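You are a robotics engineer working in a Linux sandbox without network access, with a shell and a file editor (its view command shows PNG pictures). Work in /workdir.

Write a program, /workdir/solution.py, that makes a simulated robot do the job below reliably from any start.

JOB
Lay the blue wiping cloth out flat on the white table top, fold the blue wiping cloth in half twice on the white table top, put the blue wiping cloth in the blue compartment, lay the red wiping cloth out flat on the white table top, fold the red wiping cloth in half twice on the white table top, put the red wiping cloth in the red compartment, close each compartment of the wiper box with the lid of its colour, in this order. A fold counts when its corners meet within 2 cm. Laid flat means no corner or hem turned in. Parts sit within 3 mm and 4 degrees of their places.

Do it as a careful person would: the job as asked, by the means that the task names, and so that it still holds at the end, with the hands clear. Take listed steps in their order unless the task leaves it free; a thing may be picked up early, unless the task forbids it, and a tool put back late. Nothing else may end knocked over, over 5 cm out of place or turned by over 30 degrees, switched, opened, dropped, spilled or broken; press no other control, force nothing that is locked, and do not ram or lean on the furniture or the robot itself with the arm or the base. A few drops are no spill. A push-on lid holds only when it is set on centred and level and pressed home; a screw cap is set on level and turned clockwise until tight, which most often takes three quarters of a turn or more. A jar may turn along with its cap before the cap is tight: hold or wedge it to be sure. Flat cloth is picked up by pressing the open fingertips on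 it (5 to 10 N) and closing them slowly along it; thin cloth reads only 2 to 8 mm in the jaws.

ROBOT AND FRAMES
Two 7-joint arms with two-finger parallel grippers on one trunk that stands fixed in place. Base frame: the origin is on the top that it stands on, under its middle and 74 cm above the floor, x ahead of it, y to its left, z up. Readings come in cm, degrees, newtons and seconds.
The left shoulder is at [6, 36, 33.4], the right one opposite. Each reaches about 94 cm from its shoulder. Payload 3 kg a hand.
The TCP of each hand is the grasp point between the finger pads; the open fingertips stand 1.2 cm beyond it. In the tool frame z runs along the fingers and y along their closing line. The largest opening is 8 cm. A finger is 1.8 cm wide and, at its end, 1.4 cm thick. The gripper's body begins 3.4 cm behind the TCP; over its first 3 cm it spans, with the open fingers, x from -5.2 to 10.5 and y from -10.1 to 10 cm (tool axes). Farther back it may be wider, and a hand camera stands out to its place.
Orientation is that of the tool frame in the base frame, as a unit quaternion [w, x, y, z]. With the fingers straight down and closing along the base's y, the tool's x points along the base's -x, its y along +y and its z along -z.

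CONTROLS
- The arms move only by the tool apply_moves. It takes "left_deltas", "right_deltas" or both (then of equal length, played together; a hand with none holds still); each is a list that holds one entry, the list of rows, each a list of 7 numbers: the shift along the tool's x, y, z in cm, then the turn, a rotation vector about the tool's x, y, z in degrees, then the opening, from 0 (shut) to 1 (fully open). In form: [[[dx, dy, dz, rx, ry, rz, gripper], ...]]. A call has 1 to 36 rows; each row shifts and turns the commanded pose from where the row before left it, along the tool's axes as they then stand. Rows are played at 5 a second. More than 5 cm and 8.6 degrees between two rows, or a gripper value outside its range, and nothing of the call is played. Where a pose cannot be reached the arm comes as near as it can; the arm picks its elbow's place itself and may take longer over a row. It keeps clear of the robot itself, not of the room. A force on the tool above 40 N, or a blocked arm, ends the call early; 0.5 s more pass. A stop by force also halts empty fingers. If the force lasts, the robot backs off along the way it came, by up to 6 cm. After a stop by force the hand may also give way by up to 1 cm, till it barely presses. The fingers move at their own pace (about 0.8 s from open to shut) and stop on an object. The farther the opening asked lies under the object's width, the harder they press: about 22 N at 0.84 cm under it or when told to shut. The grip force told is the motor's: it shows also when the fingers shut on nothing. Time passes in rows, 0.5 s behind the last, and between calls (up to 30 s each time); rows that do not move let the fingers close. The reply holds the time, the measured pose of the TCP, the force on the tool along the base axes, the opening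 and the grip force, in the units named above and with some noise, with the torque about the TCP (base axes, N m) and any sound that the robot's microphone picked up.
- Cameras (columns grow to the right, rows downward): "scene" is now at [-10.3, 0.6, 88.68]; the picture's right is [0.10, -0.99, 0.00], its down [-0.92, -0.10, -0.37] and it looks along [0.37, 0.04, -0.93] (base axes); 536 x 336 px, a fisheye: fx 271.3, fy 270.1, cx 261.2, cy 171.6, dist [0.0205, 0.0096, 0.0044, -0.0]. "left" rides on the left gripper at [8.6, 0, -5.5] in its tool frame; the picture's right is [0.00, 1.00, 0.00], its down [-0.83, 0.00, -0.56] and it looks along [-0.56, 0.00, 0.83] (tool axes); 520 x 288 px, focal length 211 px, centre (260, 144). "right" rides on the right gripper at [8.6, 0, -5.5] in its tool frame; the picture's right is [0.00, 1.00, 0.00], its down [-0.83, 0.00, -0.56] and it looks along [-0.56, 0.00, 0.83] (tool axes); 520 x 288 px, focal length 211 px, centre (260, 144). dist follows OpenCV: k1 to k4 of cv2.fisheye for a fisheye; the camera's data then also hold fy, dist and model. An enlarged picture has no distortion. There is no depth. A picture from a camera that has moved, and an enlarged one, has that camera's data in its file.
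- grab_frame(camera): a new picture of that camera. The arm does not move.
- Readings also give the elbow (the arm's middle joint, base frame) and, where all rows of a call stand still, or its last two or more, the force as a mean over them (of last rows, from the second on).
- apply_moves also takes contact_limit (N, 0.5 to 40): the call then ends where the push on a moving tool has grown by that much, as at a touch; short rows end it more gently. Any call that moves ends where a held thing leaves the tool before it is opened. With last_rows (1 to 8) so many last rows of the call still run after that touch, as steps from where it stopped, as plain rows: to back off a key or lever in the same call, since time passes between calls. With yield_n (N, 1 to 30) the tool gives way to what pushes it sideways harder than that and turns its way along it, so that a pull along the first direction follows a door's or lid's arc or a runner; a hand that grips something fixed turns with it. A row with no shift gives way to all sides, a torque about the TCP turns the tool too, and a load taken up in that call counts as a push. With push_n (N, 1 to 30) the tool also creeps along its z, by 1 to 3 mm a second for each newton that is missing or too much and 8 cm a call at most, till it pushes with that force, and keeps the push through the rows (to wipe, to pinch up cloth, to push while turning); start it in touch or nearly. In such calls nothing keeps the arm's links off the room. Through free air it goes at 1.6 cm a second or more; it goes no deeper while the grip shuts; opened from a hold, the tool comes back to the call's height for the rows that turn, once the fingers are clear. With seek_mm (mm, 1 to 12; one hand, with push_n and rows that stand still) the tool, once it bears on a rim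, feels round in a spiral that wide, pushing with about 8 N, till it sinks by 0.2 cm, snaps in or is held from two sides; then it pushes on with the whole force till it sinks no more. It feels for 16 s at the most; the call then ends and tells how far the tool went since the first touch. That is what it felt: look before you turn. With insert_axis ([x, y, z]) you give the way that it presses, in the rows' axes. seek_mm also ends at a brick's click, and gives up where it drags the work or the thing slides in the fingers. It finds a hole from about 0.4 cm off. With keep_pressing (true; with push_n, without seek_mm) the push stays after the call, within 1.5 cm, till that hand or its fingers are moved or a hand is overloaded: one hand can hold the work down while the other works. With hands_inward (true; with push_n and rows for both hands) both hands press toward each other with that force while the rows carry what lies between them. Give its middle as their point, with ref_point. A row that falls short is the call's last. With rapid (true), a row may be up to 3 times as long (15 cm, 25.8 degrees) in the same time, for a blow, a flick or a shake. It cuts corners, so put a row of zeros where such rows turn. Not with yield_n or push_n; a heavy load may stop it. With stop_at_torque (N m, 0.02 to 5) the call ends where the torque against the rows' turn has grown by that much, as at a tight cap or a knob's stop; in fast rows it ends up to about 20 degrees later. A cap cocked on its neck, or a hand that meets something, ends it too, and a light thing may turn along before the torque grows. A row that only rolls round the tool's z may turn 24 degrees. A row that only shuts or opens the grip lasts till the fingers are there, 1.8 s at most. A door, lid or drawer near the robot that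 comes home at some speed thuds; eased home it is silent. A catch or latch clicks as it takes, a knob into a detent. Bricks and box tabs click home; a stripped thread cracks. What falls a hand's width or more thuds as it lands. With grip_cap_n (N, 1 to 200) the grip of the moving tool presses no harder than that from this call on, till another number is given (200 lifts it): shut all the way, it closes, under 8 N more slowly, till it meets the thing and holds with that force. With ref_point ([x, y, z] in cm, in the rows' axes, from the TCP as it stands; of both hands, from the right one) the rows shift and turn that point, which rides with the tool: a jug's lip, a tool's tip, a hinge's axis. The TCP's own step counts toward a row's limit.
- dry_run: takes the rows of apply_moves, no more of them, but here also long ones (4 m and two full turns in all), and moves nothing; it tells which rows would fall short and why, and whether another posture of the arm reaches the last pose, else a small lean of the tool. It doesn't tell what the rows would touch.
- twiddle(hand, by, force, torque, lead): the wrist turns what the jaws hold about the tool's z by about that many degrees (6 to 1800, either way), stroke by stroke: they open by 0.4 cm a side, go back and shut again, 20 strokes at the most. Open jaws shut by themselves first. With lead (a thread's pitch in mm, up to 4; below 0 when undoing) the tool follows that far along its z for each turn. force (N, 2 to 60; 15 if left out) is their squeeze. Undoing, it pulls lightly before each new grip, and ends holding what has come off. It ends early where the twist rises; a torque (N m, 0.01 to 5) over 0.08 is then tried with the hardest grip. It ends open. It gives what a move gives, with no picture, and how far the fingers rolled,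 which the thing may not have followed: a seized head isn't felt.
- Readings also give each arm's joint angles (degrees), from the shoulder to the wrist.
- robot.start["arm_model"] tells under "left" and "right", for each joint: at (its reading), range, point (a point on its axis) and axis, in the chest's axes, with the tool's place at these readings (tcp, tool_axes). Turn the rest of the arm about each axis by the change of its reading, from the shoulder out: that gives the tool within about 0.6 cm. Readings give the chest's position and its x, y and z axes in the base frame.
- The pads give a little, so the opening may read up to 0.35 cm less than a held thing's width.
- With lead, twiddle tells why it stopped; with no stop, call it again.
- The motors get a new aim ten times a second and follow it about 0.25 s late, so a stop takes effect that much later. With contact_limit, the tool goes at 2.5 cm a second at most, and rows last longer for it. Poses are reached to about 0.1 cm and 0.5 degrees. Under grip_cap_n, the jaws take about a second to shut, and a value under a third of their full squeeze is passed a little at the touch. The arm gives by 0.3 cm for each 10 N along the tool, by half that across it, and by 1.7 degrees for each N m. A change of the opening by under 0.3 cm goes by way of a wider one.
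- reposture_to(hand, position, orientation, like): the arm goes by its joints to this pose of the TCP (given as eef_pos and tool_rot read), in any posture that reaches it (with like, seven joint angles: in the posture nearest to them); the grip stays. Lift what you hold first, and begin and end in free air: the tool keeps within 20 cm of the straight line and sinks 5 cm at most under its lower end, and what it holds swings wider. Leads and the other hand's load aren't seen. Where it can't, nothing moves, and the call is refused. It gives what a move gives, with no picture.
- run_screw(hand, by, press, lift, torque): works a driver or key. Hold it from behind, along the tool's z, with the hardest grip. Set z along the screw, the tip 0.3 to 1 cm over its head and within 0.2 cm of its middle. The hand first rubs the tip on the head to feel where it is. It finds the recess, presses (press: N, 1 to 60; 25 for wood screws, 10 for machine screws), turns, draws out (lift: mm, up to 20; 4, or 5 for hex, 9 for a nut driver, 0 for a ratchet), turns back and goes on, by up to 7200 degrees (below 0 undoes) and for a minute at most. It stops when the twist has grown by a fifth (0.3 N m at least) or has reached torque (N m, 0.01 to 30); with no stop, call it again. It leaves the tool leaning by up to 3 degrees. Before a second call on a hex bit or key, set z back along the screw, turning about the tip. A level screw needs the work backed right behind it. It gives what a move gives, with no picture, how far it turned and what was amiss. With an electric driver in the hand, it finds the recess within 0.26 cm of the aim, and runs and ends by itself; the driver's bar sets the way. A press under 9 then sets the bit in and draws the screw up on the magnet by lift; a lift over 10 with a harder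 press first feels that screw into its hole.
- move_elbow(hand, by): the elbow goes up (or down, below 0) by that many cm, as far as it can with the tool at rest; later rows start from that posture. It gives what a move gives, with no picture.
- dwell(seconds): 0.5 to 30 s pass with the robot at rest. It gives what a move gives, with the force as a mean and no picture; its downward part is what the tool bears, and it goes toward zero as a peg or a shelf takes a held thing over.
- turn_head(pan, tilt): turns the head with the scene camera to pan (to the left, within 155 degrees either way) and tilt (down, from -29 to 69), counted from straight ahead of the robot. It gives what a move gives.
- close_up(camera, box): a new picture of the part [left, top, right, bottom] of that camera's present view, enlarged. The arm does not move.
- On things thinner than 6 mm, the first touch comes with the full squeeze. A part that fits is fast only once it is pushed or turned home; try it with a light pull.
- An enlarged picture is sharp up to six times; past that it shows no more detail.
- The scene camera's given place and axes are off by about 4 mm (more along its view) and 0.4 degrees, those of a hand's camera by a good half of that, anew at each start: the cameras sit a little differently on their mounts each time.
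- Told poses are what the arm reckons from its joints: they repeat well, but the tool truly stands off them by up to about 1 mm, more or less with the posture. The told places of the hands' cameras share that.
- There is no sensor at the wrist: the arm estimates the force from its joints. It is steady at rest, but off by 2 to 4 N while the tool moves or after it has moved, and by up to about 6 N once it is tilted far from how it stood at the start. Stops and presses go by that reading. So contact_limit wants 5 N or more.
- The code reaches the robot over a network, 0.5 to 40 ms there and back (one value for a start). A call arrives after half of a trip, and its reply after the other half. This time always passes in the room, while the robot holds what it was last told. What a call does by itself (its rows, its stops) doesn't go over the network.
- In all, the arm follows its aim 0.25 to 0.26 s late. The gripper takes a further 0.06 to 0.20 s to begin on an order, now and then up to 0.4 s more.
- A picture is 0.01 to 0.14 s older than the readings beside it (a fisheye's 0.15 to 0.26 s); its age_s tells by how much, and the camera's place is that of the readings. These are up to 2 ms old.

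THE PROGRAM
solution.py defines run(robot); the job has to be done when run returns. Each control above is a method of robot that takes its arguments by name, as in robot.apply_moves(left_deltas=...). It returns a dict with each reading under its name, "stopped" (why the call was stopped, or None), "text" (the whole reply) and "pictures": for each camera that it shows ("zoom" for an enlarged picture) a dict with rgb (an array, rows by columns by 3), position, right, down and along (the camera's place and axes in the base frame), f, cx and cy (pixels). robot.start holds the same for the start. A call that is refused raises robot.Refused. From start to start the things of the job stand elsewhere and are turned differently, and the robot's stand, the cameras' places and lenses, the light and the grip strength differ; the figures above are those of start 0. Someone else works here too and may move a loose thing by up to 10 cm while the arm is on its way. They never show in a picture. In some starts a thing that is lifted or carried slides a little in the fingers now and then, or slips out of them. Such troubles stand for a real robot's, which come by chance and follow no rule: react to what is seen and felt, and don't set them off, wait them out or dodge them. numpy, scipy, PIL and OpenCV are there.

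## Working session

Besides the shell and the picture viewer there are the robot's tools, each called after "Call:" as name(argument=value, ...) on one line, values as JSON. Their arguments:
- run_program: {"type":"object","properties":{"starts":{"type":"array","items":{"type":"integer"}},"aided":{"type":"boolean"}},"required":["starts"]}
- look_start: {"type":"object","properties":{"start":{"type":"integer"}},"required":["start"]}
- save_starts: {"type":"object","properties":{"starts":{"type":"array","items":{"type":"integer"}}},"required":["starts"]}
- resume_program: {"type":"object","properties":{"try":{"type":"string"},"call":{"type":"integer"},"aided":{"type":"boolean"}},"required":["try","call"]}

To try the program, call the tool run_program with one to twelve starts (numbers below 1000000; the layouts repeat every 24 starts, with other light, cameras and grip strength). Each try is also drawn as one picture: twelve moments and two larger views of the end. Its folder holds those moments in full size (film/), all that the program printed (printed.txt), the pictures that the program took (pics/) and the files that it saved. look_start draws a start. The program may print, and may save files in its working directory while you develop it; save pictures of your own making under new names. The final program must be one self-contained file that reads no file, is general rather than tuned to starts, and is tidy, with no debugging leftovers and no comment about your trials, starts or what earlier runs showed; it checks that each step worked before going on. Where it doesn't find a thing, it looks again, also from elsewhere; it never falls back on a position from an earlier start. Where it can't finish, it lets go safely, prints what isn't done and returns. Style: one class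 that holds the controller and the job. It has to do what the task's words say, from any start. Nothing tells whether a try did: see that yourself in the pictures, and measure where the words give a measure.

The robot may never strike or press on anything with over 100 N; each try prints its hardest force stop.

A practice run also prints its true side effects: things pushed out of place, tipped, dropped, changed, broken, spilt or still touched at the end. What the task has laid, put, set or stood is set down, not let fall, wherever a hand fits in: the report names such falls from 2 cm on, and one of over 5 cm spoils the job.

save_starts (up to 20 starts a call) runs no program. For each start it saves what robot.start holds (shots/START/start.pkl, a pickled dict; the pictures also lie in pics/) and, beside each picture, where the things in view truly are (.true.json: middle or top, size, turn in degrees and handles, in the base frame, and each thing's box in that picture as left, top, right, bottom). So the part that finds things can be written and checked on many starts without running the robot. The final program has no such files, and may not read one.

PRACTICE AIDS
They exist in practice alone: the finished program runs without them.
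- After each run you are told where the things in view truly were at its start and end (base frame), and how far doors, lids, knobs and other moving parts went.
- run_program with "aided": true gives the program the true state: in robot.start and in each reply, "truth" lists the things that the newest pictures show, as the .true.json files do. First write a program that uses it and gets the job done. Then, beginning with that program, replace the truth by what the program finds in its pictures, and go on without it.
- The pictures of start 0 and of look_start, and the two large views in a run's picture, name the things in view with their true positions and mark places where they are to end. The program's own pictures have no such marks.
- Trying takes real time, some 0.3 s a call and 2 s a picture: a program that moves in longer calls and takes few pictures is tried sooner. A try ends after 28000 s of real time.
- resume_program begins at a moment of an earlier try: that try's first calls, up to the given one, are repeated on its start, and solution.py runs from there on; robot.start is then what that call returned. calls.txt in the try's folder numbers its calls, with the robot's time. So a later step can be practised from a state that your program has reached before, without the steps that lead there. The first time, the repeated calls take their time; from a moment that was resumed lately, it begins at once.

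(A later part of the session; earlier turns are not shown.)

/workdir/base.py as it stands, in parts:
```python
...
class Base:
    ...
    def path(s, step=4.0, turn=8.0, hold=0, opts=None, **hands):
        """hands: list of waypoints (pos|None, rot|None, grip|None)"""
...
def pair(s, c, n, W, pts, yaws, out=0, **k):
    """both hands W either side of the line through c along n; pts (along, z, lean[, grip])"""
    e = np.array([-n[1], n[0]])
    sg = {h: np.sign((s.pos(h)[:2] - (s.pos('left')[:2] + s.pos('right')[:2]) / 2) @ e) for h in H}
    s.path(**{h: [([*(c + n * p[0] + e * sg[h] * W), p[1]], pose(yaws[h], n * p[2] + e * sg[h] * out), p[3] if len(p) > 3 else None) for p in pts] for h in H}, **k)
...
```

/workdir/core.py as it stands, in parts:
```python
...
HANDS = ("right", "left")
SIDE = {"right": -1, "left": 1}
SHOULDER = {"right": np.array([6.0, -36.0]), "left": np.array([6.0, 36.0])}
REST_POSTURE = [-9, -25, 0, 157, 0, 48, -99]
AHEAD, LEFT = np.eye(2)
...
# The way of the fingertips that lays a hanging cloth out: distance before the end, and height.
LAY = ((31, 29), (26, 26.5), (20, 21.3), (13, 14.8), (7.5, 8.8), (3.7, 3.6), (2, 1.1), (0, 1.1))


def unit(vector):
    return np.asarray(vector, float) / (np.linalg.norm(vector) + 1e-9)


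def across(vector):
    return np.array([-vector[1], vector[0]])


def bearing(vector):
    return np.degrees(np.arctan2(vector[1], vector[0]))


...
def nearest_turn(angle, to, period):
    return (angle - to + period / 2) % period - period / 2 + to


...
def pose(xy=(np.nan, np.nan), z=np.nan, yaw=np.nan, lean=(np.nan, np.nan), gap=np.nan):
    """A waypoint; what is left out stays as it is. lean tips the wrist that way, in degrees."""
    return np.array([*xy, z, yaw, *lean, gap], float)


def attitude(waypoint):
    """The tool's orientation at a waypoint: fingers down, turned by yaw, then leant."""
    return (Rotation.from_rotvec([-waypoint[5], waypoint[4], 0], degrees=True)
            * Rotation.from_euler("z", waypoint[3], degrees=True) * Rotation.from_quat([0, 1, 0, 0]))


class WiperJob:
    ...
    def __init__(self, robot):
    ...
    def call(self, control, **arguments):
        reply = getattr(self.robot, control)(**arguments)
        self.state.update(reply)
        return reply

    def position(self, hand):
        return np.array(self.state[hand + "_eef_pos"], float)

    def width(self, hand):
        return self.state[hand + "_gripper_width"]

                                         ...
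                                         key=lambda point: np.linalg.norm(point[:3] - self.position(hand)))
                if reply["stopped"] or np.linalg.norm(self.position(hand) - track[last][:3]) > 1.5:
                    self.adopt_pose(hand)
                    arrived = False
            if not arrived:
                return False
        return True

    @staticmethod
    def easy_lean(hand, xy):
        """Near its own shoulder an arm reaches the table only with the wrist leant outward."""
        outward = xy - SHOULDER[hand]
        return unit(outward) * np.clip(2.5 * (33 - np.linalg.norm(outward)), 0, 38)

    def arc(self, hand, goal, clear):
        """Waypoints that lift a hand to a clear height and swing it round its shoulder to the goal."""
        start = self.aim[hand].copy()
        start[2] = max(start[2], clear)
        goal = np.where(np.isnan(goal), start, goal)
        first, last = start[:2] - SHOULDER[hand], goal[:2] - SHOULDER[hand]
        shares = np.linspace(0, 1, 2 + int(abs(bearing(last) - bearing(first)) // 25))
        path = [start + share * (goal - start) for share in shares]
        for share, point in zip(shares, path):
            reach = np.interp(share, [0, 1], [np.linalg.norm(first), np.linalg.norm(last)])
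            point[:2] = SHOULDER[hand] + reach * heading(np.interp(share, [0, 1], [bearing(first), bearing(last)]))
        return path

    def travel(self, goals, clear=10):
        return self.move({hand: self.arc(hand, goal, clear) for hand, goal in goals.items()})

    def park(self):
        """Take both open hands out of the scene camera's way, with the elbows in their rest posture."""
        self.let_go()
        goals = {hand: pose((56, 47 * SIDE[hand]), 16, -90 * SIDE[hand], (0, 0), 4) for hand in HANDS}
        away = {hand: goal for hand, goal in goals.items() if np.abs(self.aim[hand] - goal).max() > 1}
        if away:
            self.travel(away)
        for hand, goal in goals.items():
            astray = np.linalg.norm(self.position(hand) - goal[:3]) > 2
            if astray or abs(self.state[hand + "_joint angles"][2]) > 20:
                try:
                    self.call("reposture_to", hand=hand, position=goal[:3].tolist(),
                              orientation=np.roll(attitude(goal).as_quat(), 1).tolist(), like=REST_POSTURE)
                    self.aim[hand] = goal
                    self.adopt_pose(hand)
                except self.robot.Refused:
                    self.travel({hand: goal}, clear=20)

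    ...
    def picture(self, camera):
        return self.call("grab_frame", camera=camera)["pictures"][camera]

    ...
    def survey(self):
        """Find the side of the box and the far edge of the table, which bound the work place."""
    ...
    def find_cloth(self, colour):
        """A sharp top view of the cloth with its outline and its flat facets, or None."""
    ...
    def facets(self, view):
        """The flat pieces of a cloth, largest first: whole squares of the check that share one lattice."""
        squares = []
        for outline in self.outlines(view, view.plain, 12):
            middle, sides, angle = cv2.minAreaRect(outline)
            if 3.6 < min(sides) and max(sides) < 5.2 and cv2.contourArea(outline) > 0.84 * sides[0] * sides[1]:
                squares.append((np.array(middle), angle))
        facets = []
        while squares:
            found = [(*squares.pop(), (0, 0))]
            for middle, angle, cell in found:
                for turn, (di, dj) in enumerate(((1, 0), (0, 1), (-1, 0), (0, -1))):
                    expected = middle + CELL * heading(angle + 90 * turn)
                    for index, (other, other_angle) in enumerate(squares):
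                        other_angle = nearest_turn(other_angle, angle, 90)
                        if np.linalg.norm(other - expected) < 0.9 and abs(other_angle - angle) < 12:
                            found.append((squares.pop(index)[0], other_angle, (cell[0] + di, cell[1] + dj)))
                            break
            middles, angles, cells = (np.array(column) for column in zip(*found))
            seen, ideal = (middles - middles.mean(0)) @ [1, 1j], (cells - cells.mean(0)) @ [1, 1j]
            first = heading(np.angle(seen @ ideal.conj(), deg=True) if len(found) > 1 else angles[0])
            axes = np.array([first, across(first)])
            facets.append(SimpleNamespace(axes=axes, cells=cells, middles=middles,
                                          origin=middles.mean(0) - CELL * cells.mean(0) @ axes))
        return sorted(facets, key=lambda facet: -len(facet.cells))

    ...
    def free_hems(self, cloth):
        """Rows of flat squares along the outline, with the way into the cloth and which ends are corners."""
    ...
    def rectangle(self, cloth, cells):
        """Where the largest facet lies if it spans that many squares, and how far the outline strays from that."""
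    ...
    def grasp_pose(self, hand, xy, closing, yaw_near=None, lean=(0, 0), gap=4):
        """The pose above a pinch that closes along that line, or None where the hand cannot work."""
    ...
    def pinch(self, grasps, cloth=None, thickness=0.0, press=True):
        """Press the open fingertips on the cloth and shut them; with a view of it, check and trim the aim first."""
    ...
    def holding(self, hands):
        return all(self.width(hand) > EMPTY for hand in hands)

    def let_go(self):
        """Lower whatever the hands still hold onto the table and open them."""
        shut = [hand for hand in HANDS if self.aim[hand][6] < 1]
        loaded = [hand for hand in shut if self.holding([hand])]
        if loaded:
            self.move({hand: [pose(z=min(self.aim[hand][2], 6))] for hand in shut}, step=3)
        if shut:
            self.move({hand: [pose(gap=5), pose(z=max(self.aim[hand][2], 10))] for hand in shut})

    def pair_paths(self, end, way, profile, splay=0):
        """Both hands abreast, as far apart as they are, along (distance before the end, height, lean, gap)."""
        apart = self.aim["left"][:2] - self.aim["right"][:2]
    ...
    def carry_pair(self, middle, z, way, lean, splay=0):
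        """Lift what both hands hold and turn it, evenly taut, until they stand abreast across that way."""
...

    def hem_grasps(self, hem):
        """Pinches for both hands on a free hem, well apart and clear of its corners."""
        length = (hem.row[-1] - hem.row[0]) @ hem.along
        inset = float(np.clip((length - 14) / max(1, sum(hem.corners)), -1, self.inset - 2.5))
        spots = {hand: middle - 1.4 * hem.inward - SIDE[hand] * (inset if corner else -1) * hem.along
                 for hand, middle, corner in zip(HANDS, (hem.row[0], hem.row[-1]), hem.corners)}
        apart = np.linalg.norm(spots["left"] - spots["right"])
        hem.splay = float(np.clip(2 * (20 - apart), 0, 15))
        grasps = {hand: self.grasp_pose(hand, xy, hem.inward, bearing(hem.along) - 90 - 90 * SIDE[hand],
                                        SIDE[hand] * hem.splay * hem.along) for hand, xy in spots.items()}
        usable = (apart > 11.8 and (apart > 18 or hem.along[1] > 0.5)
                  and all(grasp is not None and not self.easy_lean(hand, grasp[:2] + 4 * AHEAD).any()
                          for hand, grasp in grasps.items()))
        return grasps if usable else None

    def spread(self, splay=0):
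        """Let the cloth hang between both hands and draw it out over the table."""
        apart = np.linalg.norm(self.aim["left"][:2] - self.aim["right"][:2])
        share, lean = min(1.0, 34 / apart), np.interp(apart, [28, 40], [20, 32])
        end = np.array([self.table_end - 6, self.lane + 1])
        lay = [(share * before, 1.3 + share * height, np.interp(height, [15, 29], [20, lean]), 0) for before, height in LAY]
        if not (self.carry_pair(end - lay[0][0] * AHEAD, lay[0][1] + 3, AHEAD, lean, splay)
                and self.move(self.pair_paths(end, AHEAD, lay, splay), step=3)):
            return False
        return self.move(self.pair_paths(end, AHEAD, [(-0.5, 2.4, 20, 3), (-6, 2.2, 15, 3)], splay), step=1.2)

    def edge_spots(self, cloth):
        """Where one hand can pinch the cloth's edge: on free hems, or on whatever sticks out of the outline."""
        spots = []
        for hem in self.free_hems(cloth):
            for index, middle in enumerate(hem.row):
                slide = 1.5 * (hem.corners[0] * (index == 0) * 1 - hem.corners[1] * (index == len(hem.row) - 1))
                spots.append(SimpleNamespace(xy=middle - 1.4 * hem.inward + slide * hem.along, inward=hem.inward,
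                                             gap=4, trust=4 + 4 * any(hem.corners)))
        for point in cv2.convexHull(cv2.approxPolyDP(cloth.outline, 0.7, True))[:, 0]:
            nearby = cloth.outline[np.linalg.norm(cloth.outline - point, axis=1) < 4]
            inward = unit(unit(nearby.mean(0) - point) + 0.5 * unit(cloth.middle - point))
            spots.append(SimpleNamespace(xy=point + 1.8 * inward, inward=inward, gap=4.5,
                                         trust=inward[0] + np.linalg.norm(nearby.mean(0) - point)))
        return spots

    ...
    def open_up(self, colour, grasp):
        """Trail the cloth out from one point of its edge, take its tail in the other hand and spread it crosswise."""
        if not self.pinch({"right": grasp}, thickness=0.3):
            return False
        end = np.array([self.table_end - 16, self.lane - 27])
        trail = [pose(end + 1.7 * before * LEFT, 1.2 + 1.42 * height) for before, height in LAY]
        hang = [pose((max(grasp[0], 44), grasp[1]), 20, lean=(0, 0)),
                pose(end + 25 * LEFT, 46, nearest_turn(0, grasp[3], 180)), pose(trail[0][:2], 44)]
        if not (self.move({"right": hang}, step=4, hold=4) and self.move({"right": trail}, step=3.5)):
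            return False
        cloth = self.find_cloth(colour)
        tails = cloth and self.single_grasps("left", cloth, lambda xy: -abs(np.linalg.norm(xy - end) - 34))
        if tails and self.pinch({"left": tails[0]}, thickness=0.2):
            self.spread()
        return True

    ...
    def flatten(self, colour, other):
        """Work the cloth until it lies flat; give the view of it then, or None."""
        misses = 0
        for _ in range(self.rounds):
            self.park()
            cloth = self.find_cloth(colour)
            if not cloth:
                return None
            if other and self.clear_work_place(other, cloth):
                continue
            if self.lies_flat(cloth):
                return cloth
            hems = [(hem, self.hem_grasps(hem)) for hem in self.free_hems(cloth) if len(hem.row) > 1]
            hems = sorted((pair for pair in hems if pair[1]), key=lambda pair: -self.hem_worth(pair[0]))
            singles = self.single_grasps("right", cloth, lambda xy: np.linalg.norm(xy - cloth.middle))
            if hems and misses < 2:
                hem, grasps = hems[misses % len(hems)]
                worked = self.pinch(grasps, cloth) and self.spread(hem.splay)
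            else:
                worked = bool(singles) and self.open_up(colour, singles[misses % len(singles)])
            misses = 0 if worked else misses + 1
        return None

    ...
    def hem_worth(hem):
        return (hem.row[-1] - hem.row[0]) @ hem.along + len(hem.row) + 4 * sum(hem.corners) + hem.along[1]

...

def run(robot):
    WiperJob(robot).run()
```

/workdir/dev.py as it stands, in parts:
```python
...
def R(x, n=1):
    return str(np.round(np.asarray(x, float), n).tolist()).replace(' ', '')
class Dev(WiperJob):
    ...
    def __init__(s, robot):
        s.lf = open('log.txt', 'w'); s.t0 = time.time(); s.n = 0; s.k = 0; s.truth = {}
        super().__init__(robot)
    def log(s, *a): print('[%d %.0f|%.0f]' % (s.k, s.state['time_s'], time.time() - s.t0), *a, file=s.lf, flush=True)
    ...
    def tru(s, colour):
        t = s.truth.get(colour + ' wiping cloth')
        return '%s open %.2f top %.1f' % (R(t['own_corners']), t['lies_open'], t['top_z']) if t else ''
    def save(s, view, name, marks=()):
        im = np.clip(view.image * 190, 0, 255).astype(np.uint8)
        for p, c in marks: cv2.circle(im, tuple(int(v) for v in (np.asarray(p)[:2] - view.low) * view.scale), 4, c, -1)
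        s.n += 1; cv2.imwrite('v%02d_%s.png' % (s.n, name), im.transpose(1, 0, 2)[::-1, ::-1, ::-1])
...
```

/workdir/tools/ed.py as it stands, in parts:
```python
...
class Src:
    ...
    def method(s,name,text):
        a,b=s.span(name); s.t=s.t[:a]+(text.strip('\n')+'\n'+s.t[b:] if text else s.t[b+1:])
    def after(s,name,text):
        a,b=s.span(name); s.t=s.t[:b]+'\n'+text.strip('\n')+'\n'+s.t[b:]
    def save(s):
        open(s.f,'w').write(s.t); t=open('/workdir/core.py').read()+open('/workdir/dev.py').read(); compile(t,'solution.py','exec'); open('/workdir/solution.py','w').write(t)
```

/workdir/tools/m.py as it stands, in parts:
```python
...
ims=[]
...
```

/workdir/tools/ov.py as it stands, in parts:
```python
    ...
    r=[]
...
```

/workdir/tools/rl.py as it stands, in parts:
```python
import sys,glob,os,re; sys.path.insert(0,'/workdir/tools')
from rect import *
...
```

```bash
cd /workdir && tools/ov.py 020 170 && for k in 1 2 4 5 7 8 9; do echo == $k; grep -E '>> (STOP|!|pinch|REF)' runs/020_start$k/log.txt | sed 's/\[\[.*\]\]//; s/stopped in//; s/out of reach, approached as far as the arm can//; s/; the commanded.*//; s/|[0-9]*\] >>/]/' | cut -c1-125; done
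```

```text
== 1
[11 18] pinch True r [46,-9,17] w0.42
[13 24] ! right hand : row 1 (row 1: the arm would meet the other arm; short by 1.4 cm and 0.0 degrees)
[14 25] ! right hand : row 1 (row 1: the arm would meet the other arm; short by 2.9 cm and 0.0 degrees)
[22 42] pinch True r [23,-19,47] w0.39
[34 65] pinch True r [42,15,22] w0.42
[36 71] ! right hand : row 1 (row 1: the arm would meet the other arm; short by 1.4 cm and 0.0 degrees)
[37 72] ! right hand : row 1 (row 1: the arm would meet the other arm; short by 2.9 cm and 0.0 degrees)
[46 88] pinch True r [46,13,160] w0.30
[48 94] ! right hand : row 1 (row 1: the arm would meet the other arm; short by 1.5 cm and 0.0 degrees)
[49 95] ! right hand : row 1 (row 1: the arm would meet the other arm; short by 2.9 cm and 0.0 degrees)
[57 109] pinch False r [37,20,61] w0.00
[65 123] pinch False r [37,20,61] w0.00
== 2
[11 20] pinch True r [44,-10,39] w0.29
[13 26] ! right hand : row 1 (row 1: the arm would meet the other arm; short by 1.4 cm and 0.0 degrees)
[14 27] ! right hand : row 1 (row 1: the arm would meet the other arm; short by 2.9 cm and 0.0 degrees)
[22 42] pinch True r [25,-18,43] w0.50
[35 64] pinch True r [40,20,124] w0.43
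[37 70] ! right hand : row 1 (row 1: the arm would meet the other arm; short by 1.6 cm and 0.0 degrees)
[38 71] ! right hand : row 1 (row 1: the arm would meet the other arm; short by 2.9 cm and 0.0 degrees)
[49 88] pinch True r [53,16,45] w0.32
[51 94] ! right hand : row 1 (row 1: the arm would meet the other arm; short by 1.3 cm and 0.0 degrees)
[52 95] ! right hand : row 1 (row 1: the arm would meet the other arm; short by 2.9 cm and 0.0 degrees)
[60 109] pinch True r [40,20,58] w0.36
[73 129] pinch True r [48,-27,-15] w0.18
[75 136] ! right hand : row 1 (row 1: the arm would meet the other arm; short by 1.5 cm and 0.0 degrees)
== 4
[13 17] pinch True r [42,-11,54] w0.25
[15 23] ! right hand : row 1 (row 1: the arm would meet the other arm; short by 0.6 cm and 0.0 degrees)
[16 24] ! right hand : row 1 (row 1: the arm would meet the other arm; short by 2.9 cm and 0.0 degrees)
[25 39] pinch True r [23,-14,52] w0.85
[37 60] pinch True r [40,22,90] w0.43
[39 67] ! right hand : row 1 (row 1: the arm would meet the other arm; short by 0.5 cm and 0.0 degrees)
[40 67] ! right hand : row 1 (row 1: the arm would meet the other arm; short by 2.9 cm and 0.0 degrees)
[49 88] pinch True r [41,22,97] w0.31
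[51 96] ! right hand : row 1 (row 1: the arm would meet the other arm; short by 0.8 cm and 0.0 degrees)
[51 96] ! heard: thud
[52 96] ! right hand : row 1 (row 1: the arm would meet the other arm; short by 2.9 cm and 0.0 degrees)
[58 107] STOP  row 3 (right hand): the force on the tool passed its limit at 40 N (the reading
[59 109] STOP  row 8 (right hand): the force on the tool passed its limit at 44 N (the reading
[62 112] pinch False r [48,18,3] w0.00
[68 124] STOP  row 3 (right hand): the force on the tool passed its limit at 40 N (the reading
[69 126] STOP  row 8 (right hand): the force on the tool passed its limit at 43 N (the reading
[70 126] STOP  row 1 (right hand): the force on the tool passed its limit at 40 N (the reading
[73 129] pinch False r [48,19,-3] w0.00
== 5
[11 16] pinch True r [44,-16,86] w0.44
[12 22] ! right hand : row 24 (row 24: the arm would meet the other arm; short by 0.5 cm and 0.0 degrees)
[13 22] ! right hand : row 1 (row 1: the arm would meet the other arm; short by 1.5 cm and 0.0 degrees)
[14 23] ! right hand : row 1 (row 1: the arm would meet the other arm; short by 2.9 cm and 0.0 degrees)
[23 42] pinch True r [19,-18,54] w0.39
[35 68] pinch True r [41,20,110] w0.44
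[36 74] ! right hand : row 22 (row 22: the arm would meet the other arm; short by 0.8 cm and 0.0 degrees)
[37 75] ! right hand : row 1 (row 1: the arm would meet the other arm; short by 1.3 cm and 0.0 degrees)
[38 75] ! right hand : row 1 (row 1: the arm would meet the other arm; short by 2.9 cm and 0.0 degrees)
[47 95] pinch True r [46,18,154] w0.39
[48 100] ! right hand : row 21 (row 21: the arm would meet the other arm; short by 0.7 cm and 0.0 degrees)
[49 100] ! right hand : row 1 (row 1: the arm would meet the other arm; short by 1.4 cm and 0.0 degrees)
[50 101] ! right hand : row 1 (row 1: the arm would meet the other arm; short by 2.9 cm and 0.0 degrees)
[58 114] pinch False r [50,13,48] w0.00
[66 128] pinch False r [50,13,48] w0.00
== 7
[12 17] pinch True r [54,-27,24] w0.53
[13 22] ! right hand : row 22 (row 22: the arm would meet the other arm; short by 1.1 cm and 0.0 degrees)
[14 22] ! right hand : row 1 (row 1: the arm would meet the other arm; short by 1.3 cm and 0.0 degrees)
[15 23] ! right hand : row 1 (row 1: the arm would meet the other arm; short by 2.9 cm and 0.0 degrees)
[23 41] pinch True r [25,-13,51] w0.34
[34 65] pinch True r [48,15,32] w0.30
[35 70] ! right hand : row 20 (row 20: the arm would meet the other arm; short by 1.0 cm and 0.0 degrees)
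[36 70] ! right hand : row 1 (row 1: the arm would meet the other arm; short by 1.6 cm and 0.0 degrees)
[37 71] ! right hand : row 1 (row 1: the arm would meet the other arm; short by 2.9 cm and 0.0 degrees)
[46 87] pinch True r [50,17,32] w0.15
[47 91] ! right hand : row 21 (row 21: the arm would meet the other arm; short by 1.0 cm and 0.0 degrees)
[48 92] ! right hand : row 1 (row 1: the arm would meet the other arm; short by 1.5 cm and 0.0 degrees)
[49 93] ! right hand : row 1 (row 1: the arm would meet the other arm; short by 2.9 cm and 0.0 degrees)
== 8
[12 17] pinch False r [46,-15,45] w0.00
[22 28] pinch True r [48,-14,143] w0.25
[31 46] pinch False l [52,-0,2] w0.00
[40 67] pinch True r [24,-14,50] w0.30
[51 86] pinch True r [51,-28,-3] w0.38
[61 106] pinch True l [48,-1,-1] w0.23
[75 131] pinch True r [50,-10,141] w0.25
[77 136] ! right hand : row 1 (row 1: the arm would meet the other arm; short by 0.3 cm and 0.0 degrees)
[78 137] ! right hand : row 1 (row 1: the arm would meet the other arm; short by 2.8 cm and 0.0 degrees)
[87 157] pinch True r [44,22,100] w0.40
[97 176] pinch True l [53,-4,-28] w0.20
== 9
[11 18] pinch True r [43,-27,117] w0.38
[13 24] ! right hand : row 1 (row 1: the arm would meet the other arm; short by 1.0 cm and 0.0 degrees)
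[14 24] ! right hand : row 1 (row 1: the arm would meet the other arm; short by 2.9 cm and 0.0 degrees)
[24 39] STOP  row 1 (right hand): the force on the tool passed its limit at 40 N (the reading
[27 41] pinch False r [59,-35,13] w0.00
```

View /workdir/view/a.png

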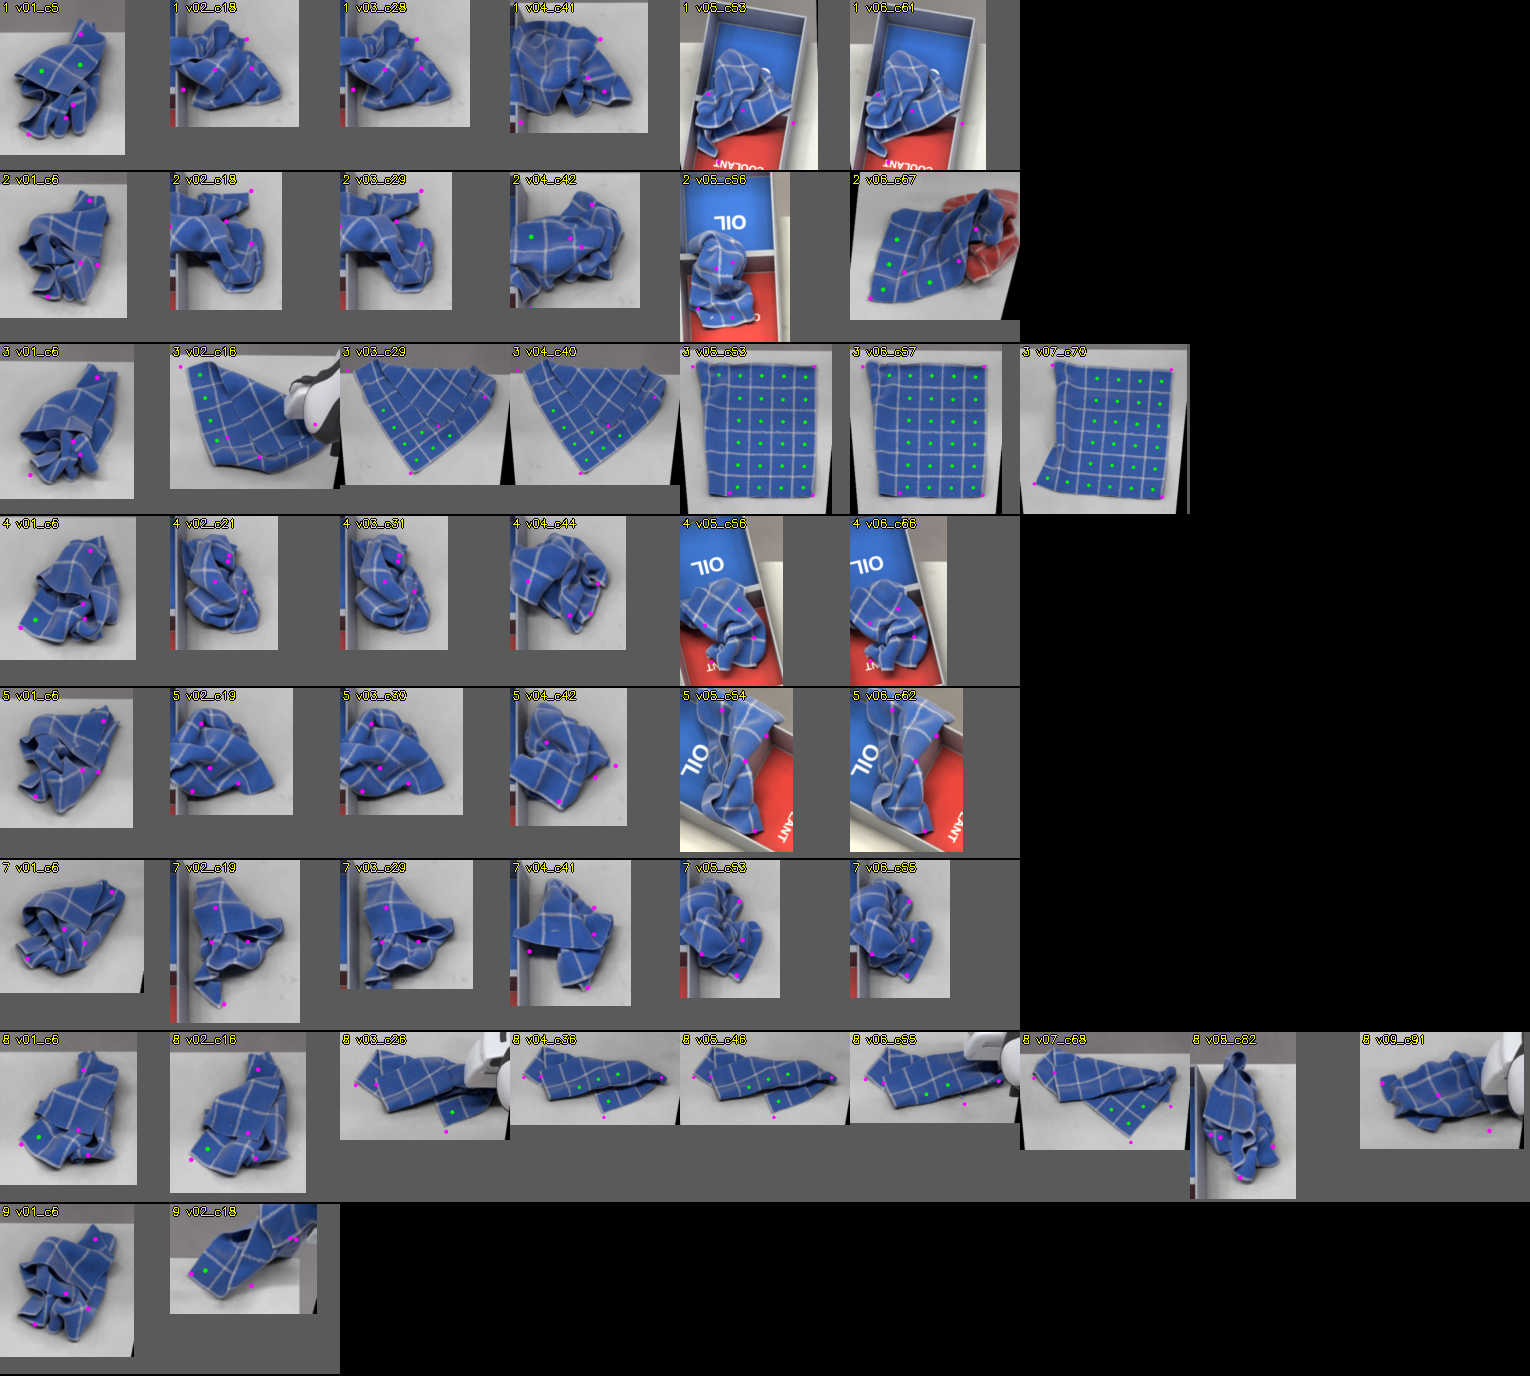

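```bash
cd /workdir; sed -n '/^\[11 /,/^\[20 /p' runs/020_start9/log.txt | grep -v '>>' | cut -c1-110; ls runs/020_start9/film; tools/m.py a 3 250 $(ls runs/020_start9/film/* | sed -n '6,11p'); grep -E '>> (see|pinch)|shift' runs/020_start3/log.txt | cut -c1-170
```

```text
[11 18|55] app r [43.06,-27.47,3.13] F [0.0,-1.0,-2.0] w 0.38 q [11,17,1,157,-4,6,-101]
[12 23|82] app r [46.22,23.97,43.95] F [0.0,-2.0,1.0] w 0.38 q [46,39,20,48,-12,95,-120]
[13 24|86] app r [46.21,23.96,43.35] F [2.0,-2.0,0.0] w 0.38 q [46,38,20,50,-12,94,-119]
[14 24|89] app r [46.22,23.96,43.35] F [2.0,-1.0,1.0] w 0.38 q [46,38,20,50,-12,94,-119]
[15 26|93] app r [46.22,23.96,43.33] F [2.0,-1.0,0.0] w 4.94 q [46,38,20,50,-12,94,-119]
[16 31|112] app r [55.88,-46.99,15.88] F [-1.0,-1.0,-1.0] w 3.95 q [-0,10,-12,135,4,35,-105]
[19 34|126] app r [59.06,-35.2,9.83] F [-0.0,-1.0,0.0] w 4.45 q [21,21,-19,131,14,30,-22]
[20 35|128] app r [59.14,-35.15,1.9] F [-0.0,-2.0,-0.0] w 4.45 q [16,33,-13,128,20,21,-26]
00_0s.png
01_5s.png
02_7s.png
03_17s.png
04_23s.png
05_31s.png
06_36s.png
07_41s.png
08_46s.png
09_48s.png
10_51s.png
11_51s.png
[6 8|14] >> see v01 area 205 [] [[47.1,-16.9,0.1],[41.3,-9.3,3.0],[44.9,-18.1,5.2],[58.4,-21.1,0.1]] open 0.25 top 5.6
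[12 16|35] >> pinch True r [58,-23,42] w0.27
[16 27|76] >> see v02 area 393 [4] [[43.9,-10.8,0.1],[58.8,-0.9,0.3],[39.6,-17.6,1.3],[46.6,-29.4,0.1]] open 0.52 top 3.3
[23 37|103] >> pinch True l [55,-4,14] w0.18
[29 52|147] >> see v03 area 547 [7] [[37.2,-0.1,0.8],[62.3,15.2,0.1],[48.8,-6.9,0.5],[55.8,-18.2,0.1]] open 0.65 top 2.6
[33 59|165] >> pinch True r [22,-16,51] w0.24
[40 71|208] >> see v04 area 547 [7] [[37.2,-0.1,0.8],[62.3,15.2,0.1],[48.8,-6.9,0.5],[55.8,-18.2,0.1]] open 0.65 top 2.6
[42 75|213] > shift right [0.4,0.9] 0.98
[43 75|213] > shift left [0.2,1.2] 0.97
[47 80|232] >> pinch True r [40,-0,35] w0.24 l [53,8,-145] w0.24
[53 93|300] >> see v05 area 700 [25] [[58.0,-12.7,1.2],[58.0,14.2,0.4],[30.0,6.0,0.1],[29.5,-12.4,0.4]] open 0.84 top 2.6
[54 96|305] >> pinch False r [54,-12,179] w4.05 l [33,-12,-1] w4.02
[57 101|312] >> see v06 area 700 [25] [[58.0,-12.7,1.2],[58.0,14.2,0.4],[30.0,6.0,0.1],[29.5,-12.4,0.4]] open 0.84 top 2.6
[59 103|317] > shift right [0.2,0.5] 0.96
[60 103|317] > shift left [-0.8,0.3] 0.90
[64 107|327] >> pinch True r [57,-9,89] w0.18 l [57,9,-91] w0.18
[70 121|375] >> see v07 area 750 [26] (6, 6) lack 4.2 exc 0.2 [[56.8,-15.5,0.5],[57.8,11.6,0.3],[30.8,15.7,0.1],[27.8,-13.4,0.4]] open 0.89 top 2.6
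[72 125|380] > shift right [0.4,0.2] 0.99
[73 125|381] > shift left [0.0,0.2] 0.92
[78 130|400] >> pinch True r [28,-9,85] w0.24 l [31,11,-95] w0.24
```

View /workdir/view/a.png

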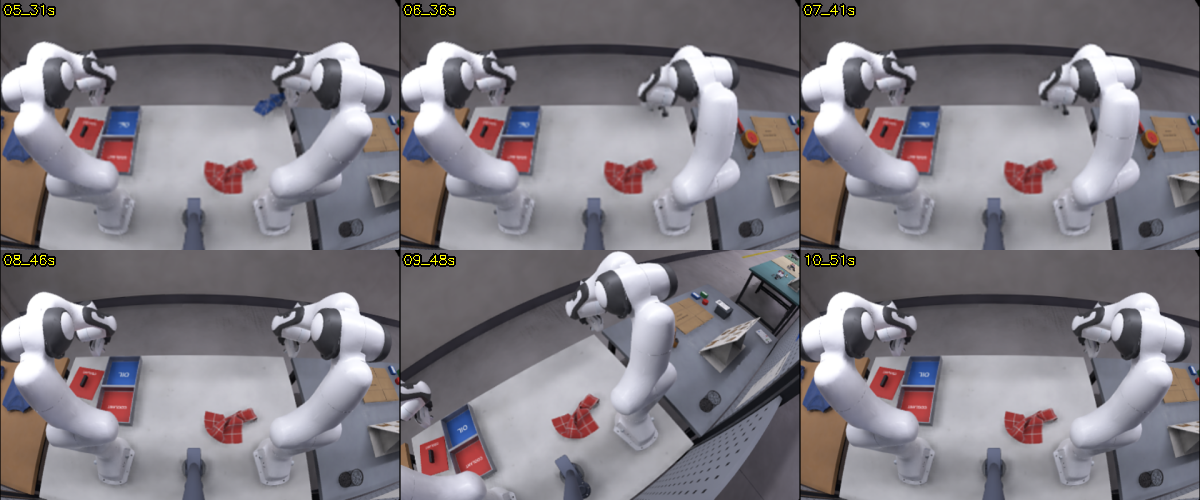

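```bash
cd /workdir && python3 - <<'EOF'
import sys; sys.path.insert(0,'tools'); from kin import *
from core import attitude,pose
np.set_printoptions(precision=0,suppress=True)
print(np.array(M['left']['range']).T)
for p in ((28.7,24,12),(28.7,32,9),(28.7,39,6),(28.7,46,2.6)):
    for lean in ((0,0),(10,0),(15,0),(10,15),(20,0)):
        q,e,P=ik('left',np.array(p),attitude(pose(yaw=0,lean=lean))); print(p,lean,q,'elbow',P[2],'X' if e>.1 else '')
EOF
python3 - <<'EOF'
import sys; sys.path.insert(0,'/workdir/tools'); from ed import *
s=Src()
s.rep('''goals = {hand: pose((56, 47 * SIDE[hand]), 16,''','''goals = {hand: pose(PARK[hand], 17,''')
s.rep("REST_POSTURE = [-9, -25, 0, 157, 0, 48, -99]",'PARK = {"right": (53, -44), "left": (47, 62)}\nREST_POSTURE = [-15, 10, 0, 135, 0, 35, -105]')
s.method('let_go','''
    def let_go(self):
        """Set whatever the hands still hold down on the work place, and open them."""
        shut = [hand for hand in HANDS if self.aim[hand][6] < 1]
        if not shut:
            return
        if any(self.holding([hand]) and self.aim[hand][2] > 7 for hand in shut):
            shift = (self.table_end - 20, self.lane) - np.mean([self.aim[hand][:2] for hand in shut], 0)
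            self.move({hand: [pose(self.aim[hand][:2] + shift), pose(z=5)] for hand in shut}, step=3)
        self.move({hand: [pose(gap=6), pose(z=max(self.aim[hand][2], 10))] for hand in shut})
''')
s.method('hem_grasps','''
    @staticmethod
    def arm_room(right, left):
        """How near either hand comes to the line from the other shoulder to its hand."""
        shares = np.linspace(0, 1, 40)[:, None]
        return min(np.linalg.norm(SHOULDER[hand] + shares * (own - SHOULDER[hand]) - other, axis=1).min()
                   for hand, own, other in (("right", right, left), ("left", left, right)))

    def hem_plan(self, hem):
        """Pinches for both hands on a free hem, well apart and clear of its corners; None if there is no room."""
        length = (hem.row[-1] - hem.row[0]) @ hem.along
        inset = np.clip((length - 14) / max(1, sum(hem.corners)), -1, self.inset - 2.5)
        spots = [middle - 1.4 * hem.inward + sign * (inset if corner else -1.3) * hem.along
                 for middle, corner, sign in zip((hem.row[0], hem.row[-1]), hem.corners, (1, -1))]
        right, left = max(spots, spots[::-1], key=lambda pair: self.arm_room(*pair))
        room, along = self.arm_room(right, left), unit(left - right)
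        splay = np.clip(2 * (21 - room), 0, 15)
        yaw = nearest_turn(bearing(along), 90, 360)
        grasps = {hand: self.grasp_pose(hand, xy, hem.inward, yaw - 90 - 90 * SIDE[hand], SIDE[hand] * splay * along)
                  for hand, xy in zip(HANDS, (right, left))}
        if room < (11.8 if along[1] > 0.5 else 14) or any(
                grasp is None or self.easy_lean(hand, grasp[:2] + 4 * AHEAD).any() for hand, grasp in grasps.items()):
            return None
        return SimpleNamespace(grasps=grasps, splay=splay, worth=length + len(hem.row) + 4 * sum(hem.corners) + along[1])
''')
s.method('hem_worth','')
s.rep('''            hems = [(hem, self.hem_grasps(hem)) for hem in self.free_hems(cloth) if len(hem.row) > 1]
            hems = sorted((pair for pair in hems if pair[1]), key=lambda pair: -self.hem_worth(pair[0]))
''','''            plans = sorted(filter(None, map(self.hem_plan, self.free_hems(cloth))), key=lambda plan: -plan.worth)
''')
s.rep('''if hems and misses < 2:
                hem, grasps = hems[misses % len(hems)]
                worked = self.pinch(grasps, cloth) and self.spread(hem.splay)''','''if plans and misses < 2:
                plan = plans[misses % len(plans)]
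                worked = self.pinch(plan.grasps, cloth) and self.spread(splay=plan.splay)''')
s.rep("def spread(self, splay=0):","def spread(self, share=1.0, splay=0):")
s.rep("share, lean = min(1.0, 34 / apart), np","lean = np")
s.rep("self.table_end - 6, self.lane + 1","self.table_end - 37 + 31 * share, self.lane + 1")
s.rep("            self.spread()\n","            self.spread(share=0.9)\n")
s.rep("trust=4 + 4 * any","trust=6 + 8 * any")
s.rep("1.7 * before * LEFT","1.6 * before * LEFT")
s.rep("3.6 < min(sides) and max(sides) < 5.2 and cv2.contourArea(outline) > 0.84","3.5 < min(sides) and max(sides) < 5.4 and cv2.contourArea(outline) > 0.8")
s.after('flatten','''
    def fold_across(self, cloth):
        """Lift the flat cloth by the middles of two opposite hems and lay both halves down together."""
        square = self.rectangle(cloth, (6, 6))
        crease = max([*square.axes, *-square.axes], key=lambda axis: axis[1])
        grasps = {hand: self.grasp_pose(hand, square.middle + 13.2 * SIDE[hand] * crease, across(crease)) for hand in HANDS}
        end = np.array([self.table_end - 9, self.lane])
        return (self.pinch(grasps, cloth) and self.carry_pair(end - 22 * AHEAD, 17, AHEAD, 10)
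                and self.move(self.pair_paths(end, AHEAD, [(*point, 0) for point in FOLD_LAY]), step=2)
                and self.move(self.pair_paths(end, AHEAD, [(-0.5, 2.6, 25, 3), (-3, 2.4, 10, 3), (-7, 2.3, 0, 3)]), step=1.5))

    def fold_again(self, cloth):
        """Lift the once folded cloth by its middle and lay both halves down together."""
        strip = self.rectangle(cloth, (6, 3))
        if not self.pinch({"left": self.grasp_pose("left", strip.middle, strip.axes[0], 0)}, cloth, thickness=0.15):
            return False
        end = np.array([self.table_end - 18, self.lane + 10])
        lay = [pose(end - before * LEFT, z + 0.2, 0, lean * LEFT) for before, z, lean in FOLD_LAY]
        leave = [pose(end + ahead * LEFT, 2.9, 0, lean * LEFT, 3.2) for ahead, lean in ((0.5, 25), (3, 10), (7, 0))]
        return (self.move({"left": [pose(z=13), pose(end - 22 * LEFT, 18, 0)]}, step=3, hold=3)
                and self.move({"left": lay}, step=2) and self.move({"left": leave}, step=1.5))
''')
s.rep("(2, 1.1), (0, 1.1))\n","""(2, 1.1), (0, 1.1))
# The same for a cloth that hangs doubled: distance before the end, height of the TCP, and lean.
FOLD_LAY = ((22, 16, 10), (17, 13.5, 15), (12, 10.3, 20), (7, 6.3, 25), (4, 3.8, 25), (2, 2.6, 25), (0, 2.6, 25))
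""")
s.save()
d=Src('dev.py')
d.t=d.t[:d.t.index('def run(robot)')]+'''    film = False
    def move(s, paths, *a, **k):
        r = super().move(paths, *a, **k)
        h = list(paths)[-1]
        if s.film and s.aim[h][6] < 1 and len(paths[h]) > 1: s.picture(h); s.log('>> held', R(s.position(h)), s.tru(s.film))
        return r
def run(robot):
    s = Dev(robot); s.call('dwell', seconds=0.5)
'''
d.t=d.t.replace("        super().__init__(robot)","        if 'left_eef_pos' not in robot.start: robot.start.update(robot.dwell(seconds=0.5))\n        super().__init__(robot)")
d.t=d.t[:d.t.index('def run(robot)')]+'''def run(robot):
    s = Dev(robot); s.park(); s.survey(); s.film = 'blue'
    s.fold_across(s.find_cloth('blue')); s.park()
    s.fold_again(s.find_cloth('blue')); s.park(); s.find_cloth('blue')
'''
d.save()
EOF
```

```text
[[-164.  -99. -164.    6. -164.  -33. -209.]
 [ 164.   99.  164.  174.  164.  179.  119.]]
(28.7, 24, 12) (0, 0) [ 84. -82. -90. 174. -89.  83.  78.] elbow [ 3. 67. 38.] X
(28.7, 24, 12) (10, 0) [ -8. -23.  43. 174.  36.  38.   1.] elbow [-6. 34. 63.] 
(28.7, 24, 12) (15, 0) [ 26. -16.   0. 173.  11.  38.  16.] elbow [-2. 40. 64.] 
(28.7, 24, 12) (10, 15) [-22. -28.  54. 174.  63.  47. -26.] elbow [-8. 30. 61.] 
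(28.7, 24, 12) (20, 0) [ 24. -13.   0. 169.  12.  43.  14.] elbow [-1. 39. 64.] 
(28.7, 32, 9) (0, 0) [ 69. -57. -94. 174. -90.  57.  62.] elbow [-3. 61. 50.] X
(28.7, 32, 9) (10, 0) [-49. -39.  82. 174.  67.  48. -34.] elbow [-7. 21. 58.] 
(28.7, 32, 9) (15, 0) [-42. -21.  65. 174.  40.  38. -19.] elbow [-2. 28. 63.] 
(28.7, 32, 9) (10, 15) [-55. -30.  74. 174.  69.  50. -48.] elbow [-3. 23. 61.] 
(28.7, 32, 9) (20, 0) [  9.  -9.   0. 173.   5.  36.   4.] elbow [ 1. 37. 65.] 
(28.7, 39, 6) (0, 0) [101.  26. -78. 174.  90.  26. -66.] elbow [ 3. 22. 62.] X
(28.7, 39, 6) (10, 0) [-131.   99.   72.  172. -102.  104.   43.] elbow [-14.  60.  28.] 
(28.7, 39, 6) (15, 0) [ 65. -10. -83. 174. -33.  26.  16.] elbow [ 4. 41. 65.] 
(28.7, 39, 6) (10, 15) [103.  99. -75. 170. 102. 114. -68.] elbow [-1.  6. 28.] 
(28.7, 39, 6) (20, 0) [ -7.  -1.   0. 172.  -5.  29.  -2.] elbow [ 5. 36. 65.] 
(28.7, 46, 2.6) (0, 0) [-44.  16.  34. 174.  51. -11. -62.] elbow [12. 42. 64.] 
(28.7, 46, 2.6) (10, 0) [-32.  10.   0. 172. -37.   9.   5.] elbow [11. 39. 65.] 
(28.7, 46, 2.6) (15, 0) [-27.  10.   0. 170. -26.  15.  -1.] elbow [11. 38. 65.] 
(28.7, 46, 2.6) (10, 15) [-22.  10.  -0. 168.  31.  19. -53.] elbow [11. 38. 65.] 
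(28.7, 46, 2.6) (20, 0) [-24.  10.   0. 167. -22.  22.  -3.] elbow [11. 38. 65.] 
```

Call:
resume_program(try="019_start0", call=75, aided=true)

```text
start 0: the program ran to its end; ended at 168 s after 35 calls; force stops 0; side effects: none; picture: runs/021_start0/film.png
truly, at the start (base frame, cm): blue wiping cloth middle [46.9, -17.3, 1.9], its own corners [[46.6, -18.5, 0.1], [41.3, -10.6, 3.7], [46.6, -20.6, 1.6], [55.2, -24.3, 0.1]], 28% lying open; white table top top [19.5, 11.0, 0.0], turned 90.0 degrees; blue compartment top [48.3, 39.0, 0.4], turned 90.0 degrees; red wiping cloth middle [22.7, -24.1, 1.6], its own corners [[20.0, -35.4, 0.1], [25.0, -26.3, 0.1], [32.9, -14.7, 0.9], [12.3, -24.8, 0.1]], 31% lying open; red compartment top [28.7, 39.0, 0.4], turned 90.0 degrees; blue lid middle [23.8, 61.9, 1.8], turned -89.0 degrees; red lid middle [47.1, 64.1, 1.8], turned 87.0 degrees; wiper box middle [38.5, 39.0, 2.5], turned 90.0 degrees
truly, at the end (base frame, cm): blue wiping cloth middle [44.3, -1.1, 1.1], its own corners [[36.2, -5.0, 1.4], [45.7, -13.2, 0.2], [44.1, -1.4, 0.1], [40.9, -3.8, 0.1]], 31% lying open; white table top top [19.5, 11.0, 0.0], turned 90.0 degrees; blue compartment top [48.3, 39.0, 0.4], turned 90.0 degrees; red wiping cloth middle [53.1, -43.6, 2.3], its own corners [[49.8, -46.2, 0.1], [55.6, -41.8, 0.3], [58.6, -47.6, 0.1], [47.7, -43.0, 0.1]], 18% lying open; red compartment top [28.7, 39.0, 0.4], turned 90.0 degrees; blue lid middle [23.8, 61.9, 1.8], turned -89.0 degrees; red lid middle [47.1, 64.1, 1.8], turned 87.0 degrees; wiper box middle [38.5, 39.0, 2.5], turned 90.0 degrees
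```

```bash
cd /workdir && cat > tools/lg.sh <<'EOF'
# lg.sh RUNGLOB [pattern]
for d in /workdir/runs/$1*; do echo "== $(basename $d)"; grep -E "${2:->>}" $d/log.txt | sed 's/stopped in//; s/out of reach, approached as far as the arm can//; s/; the commanded.*//; s/ (the reading.*//; s/|[0-9]*\] >*/]/' | cut -c1-${3:-190}; done
EOF
chmod +x tools/lg.sh; tools/lg.sh 021; tools/m.py a 5 220 runs/021_start0/v0[23]* $(ls runs/021_start0/pics/*left.png | tail -6)
```

```text
== 021_start0
[2 120] survey [29.2,62.0]
[4 120] see v01 area 839 [36] (6, 6) lack 0.8 exc 0.0 [[29.2,-17.9,1.0],[58.6,-16.0,0.1],[57.0,12.5,0.1],[27.4,11.2,0.1]] open 0.99 top 1.3
[11 131] pinch True r [44,-16,93] w0.28 l [42,10,-87] w0.31
[13 134] held [31.1,11.2,17.1] [[27.7,-16.1,2.8],[29.3,-16.4,2.4],[28.9,12.5,2.6],[28.8,12.7,2.7]] open 0.12 top 17.2
[15 138] held [53.1,11.2,2.7] [[39.3,-16.5,1.1],[39.5,-16.5,0.2],[39.6,12.8,0.1],[39.4,12.8,0.3]] open 0.50 top 2.9
[19 143] see v02 area 424 [18] (6, 3) lack 0.7 exc 0.4 [[39.3,-16.5,1.2],[39.5,-16.5,0.2],[39.7,12.8,0.2],[39.5,12.8,0.3]] open 0.51 top 1.4
[26 153] pinch True l [47,-2,-0] w0.22
[28 156] held [44.0,-13.7,18.1] [[37.2,-14.6,3.6],[44.5,-20.2,0.2],[44.0,-6.1,0.4],[37.8,-10.9,3.2]] open 0.15 top 18.3
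[30 160] held [44.0,8.3,2.9] [[36.3,-5.1,1.3],[45.7,-13.2,0.1],[44.1,-1.5,0.1],[40.9,-3.8,0.1]] open 0.30 top 5.3
[35 168] see v03 area 264 [5, 2] [[36.2,-5.0,1.4],[45.7,-13.2,0.2],[44.1,-1.4,0.1],[40.9,-3.8,0.1]] open 0.31 top 4.9
```

View /workdir/view/a.png

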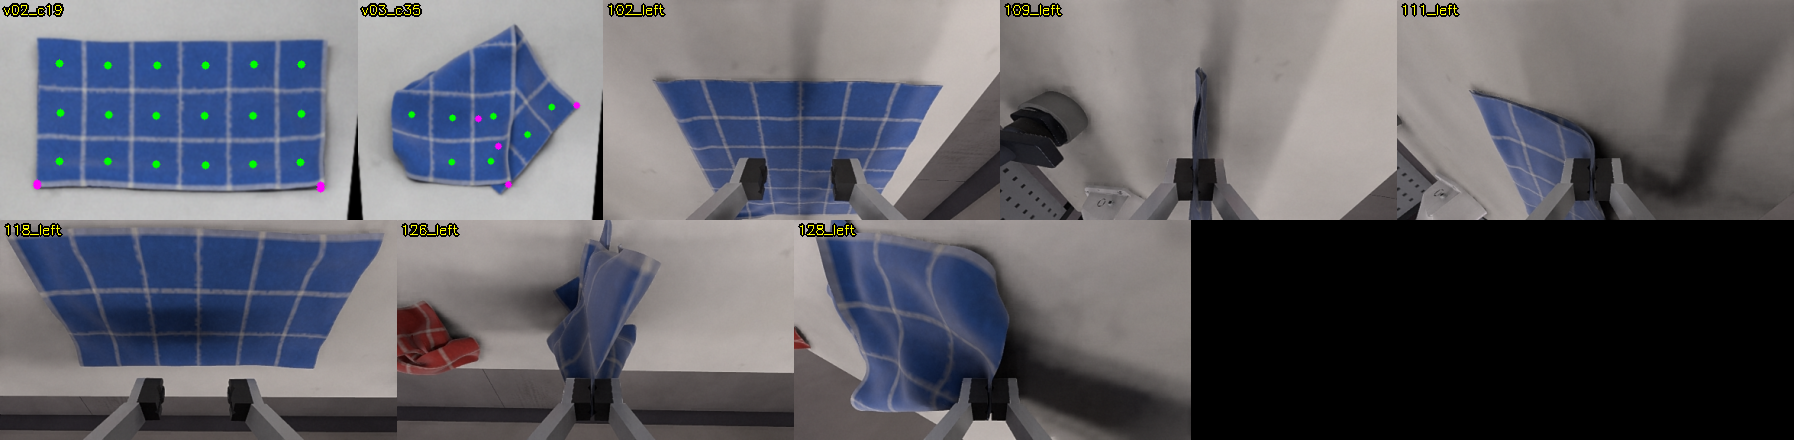

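```bash
cd /workdir && cat > tools/setrun.py <<'EOF'
import sys; sys.path.insert(0,'/workdir/tools'); from ed import *
d=Src('/workdir/dev.py'); d.t=d.t[:d.t.index('def run(robot)')]+sys.stdin.read(); d.save()
EOF
grep -n close_up runs/021_start0/calls.txt | tail -3
python3 tools/setrun.py <<'EOF'
def run(robot):
    s = Dev(robot); s.aim['left'][3] = -90
    h = 'left'
    for x, y, gap, F, tilt, rows, keep in ((41.5, -2, 4, 3, 0, 1, 0), (41.5, 6, 4, 25, 0, 1, 0), (41.5, -10, 4, 10, -25, 1, 0), (41.5, -2, 8, 8, 0, 1, 0), (45, 5, 4, 8, 0, 8, 0), (45, -8, 4, 8, 0, 5, 1), (39.6, 2, 4, 10, -12, 1, 0), (53, -2, 4, 8, 0, 1, 0), (51, 5, 6, 8, 0, 1, 0)):
        s.travel({h: pose((x, y), 6, 0, (tilt, 0), gap)}, clear=6)
        s.move({h: [pose(z=2)]})
        s.move({h: [pose(z=1.3)]}, step=0.3)
        s.move({h: [pose(z=s.position(h)[2] - 0.03 * F)]})
        f = s.state[h + '_wrist_force'][2]; z = s.position(h)[2]
        s.move({h: [pose((x, y + keep * gap / 2 * k / rows), gap=gap * (1 - k / rows)) for k in range(1, rows + 1)]})
        s.move({h: [pose(z=z + 0.6, gap=0)]}); w = s.width(h)
        s.picture(h); s.log('>>', (x, y, gap, F, tilt, rows, keep), 'z', z, 'F', f, 'w', w, s.tru('blue'))
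        s.move({h: [pose(z=z - 0.1), pose(), pose(gap=gap + 0.5), pose(), pose(), pose(), pose(z=6)]})
EOF
```

```text
79:79 119.8 s close_up
94:94 143.0 s close_up
110:110 168.0 s close_up
```

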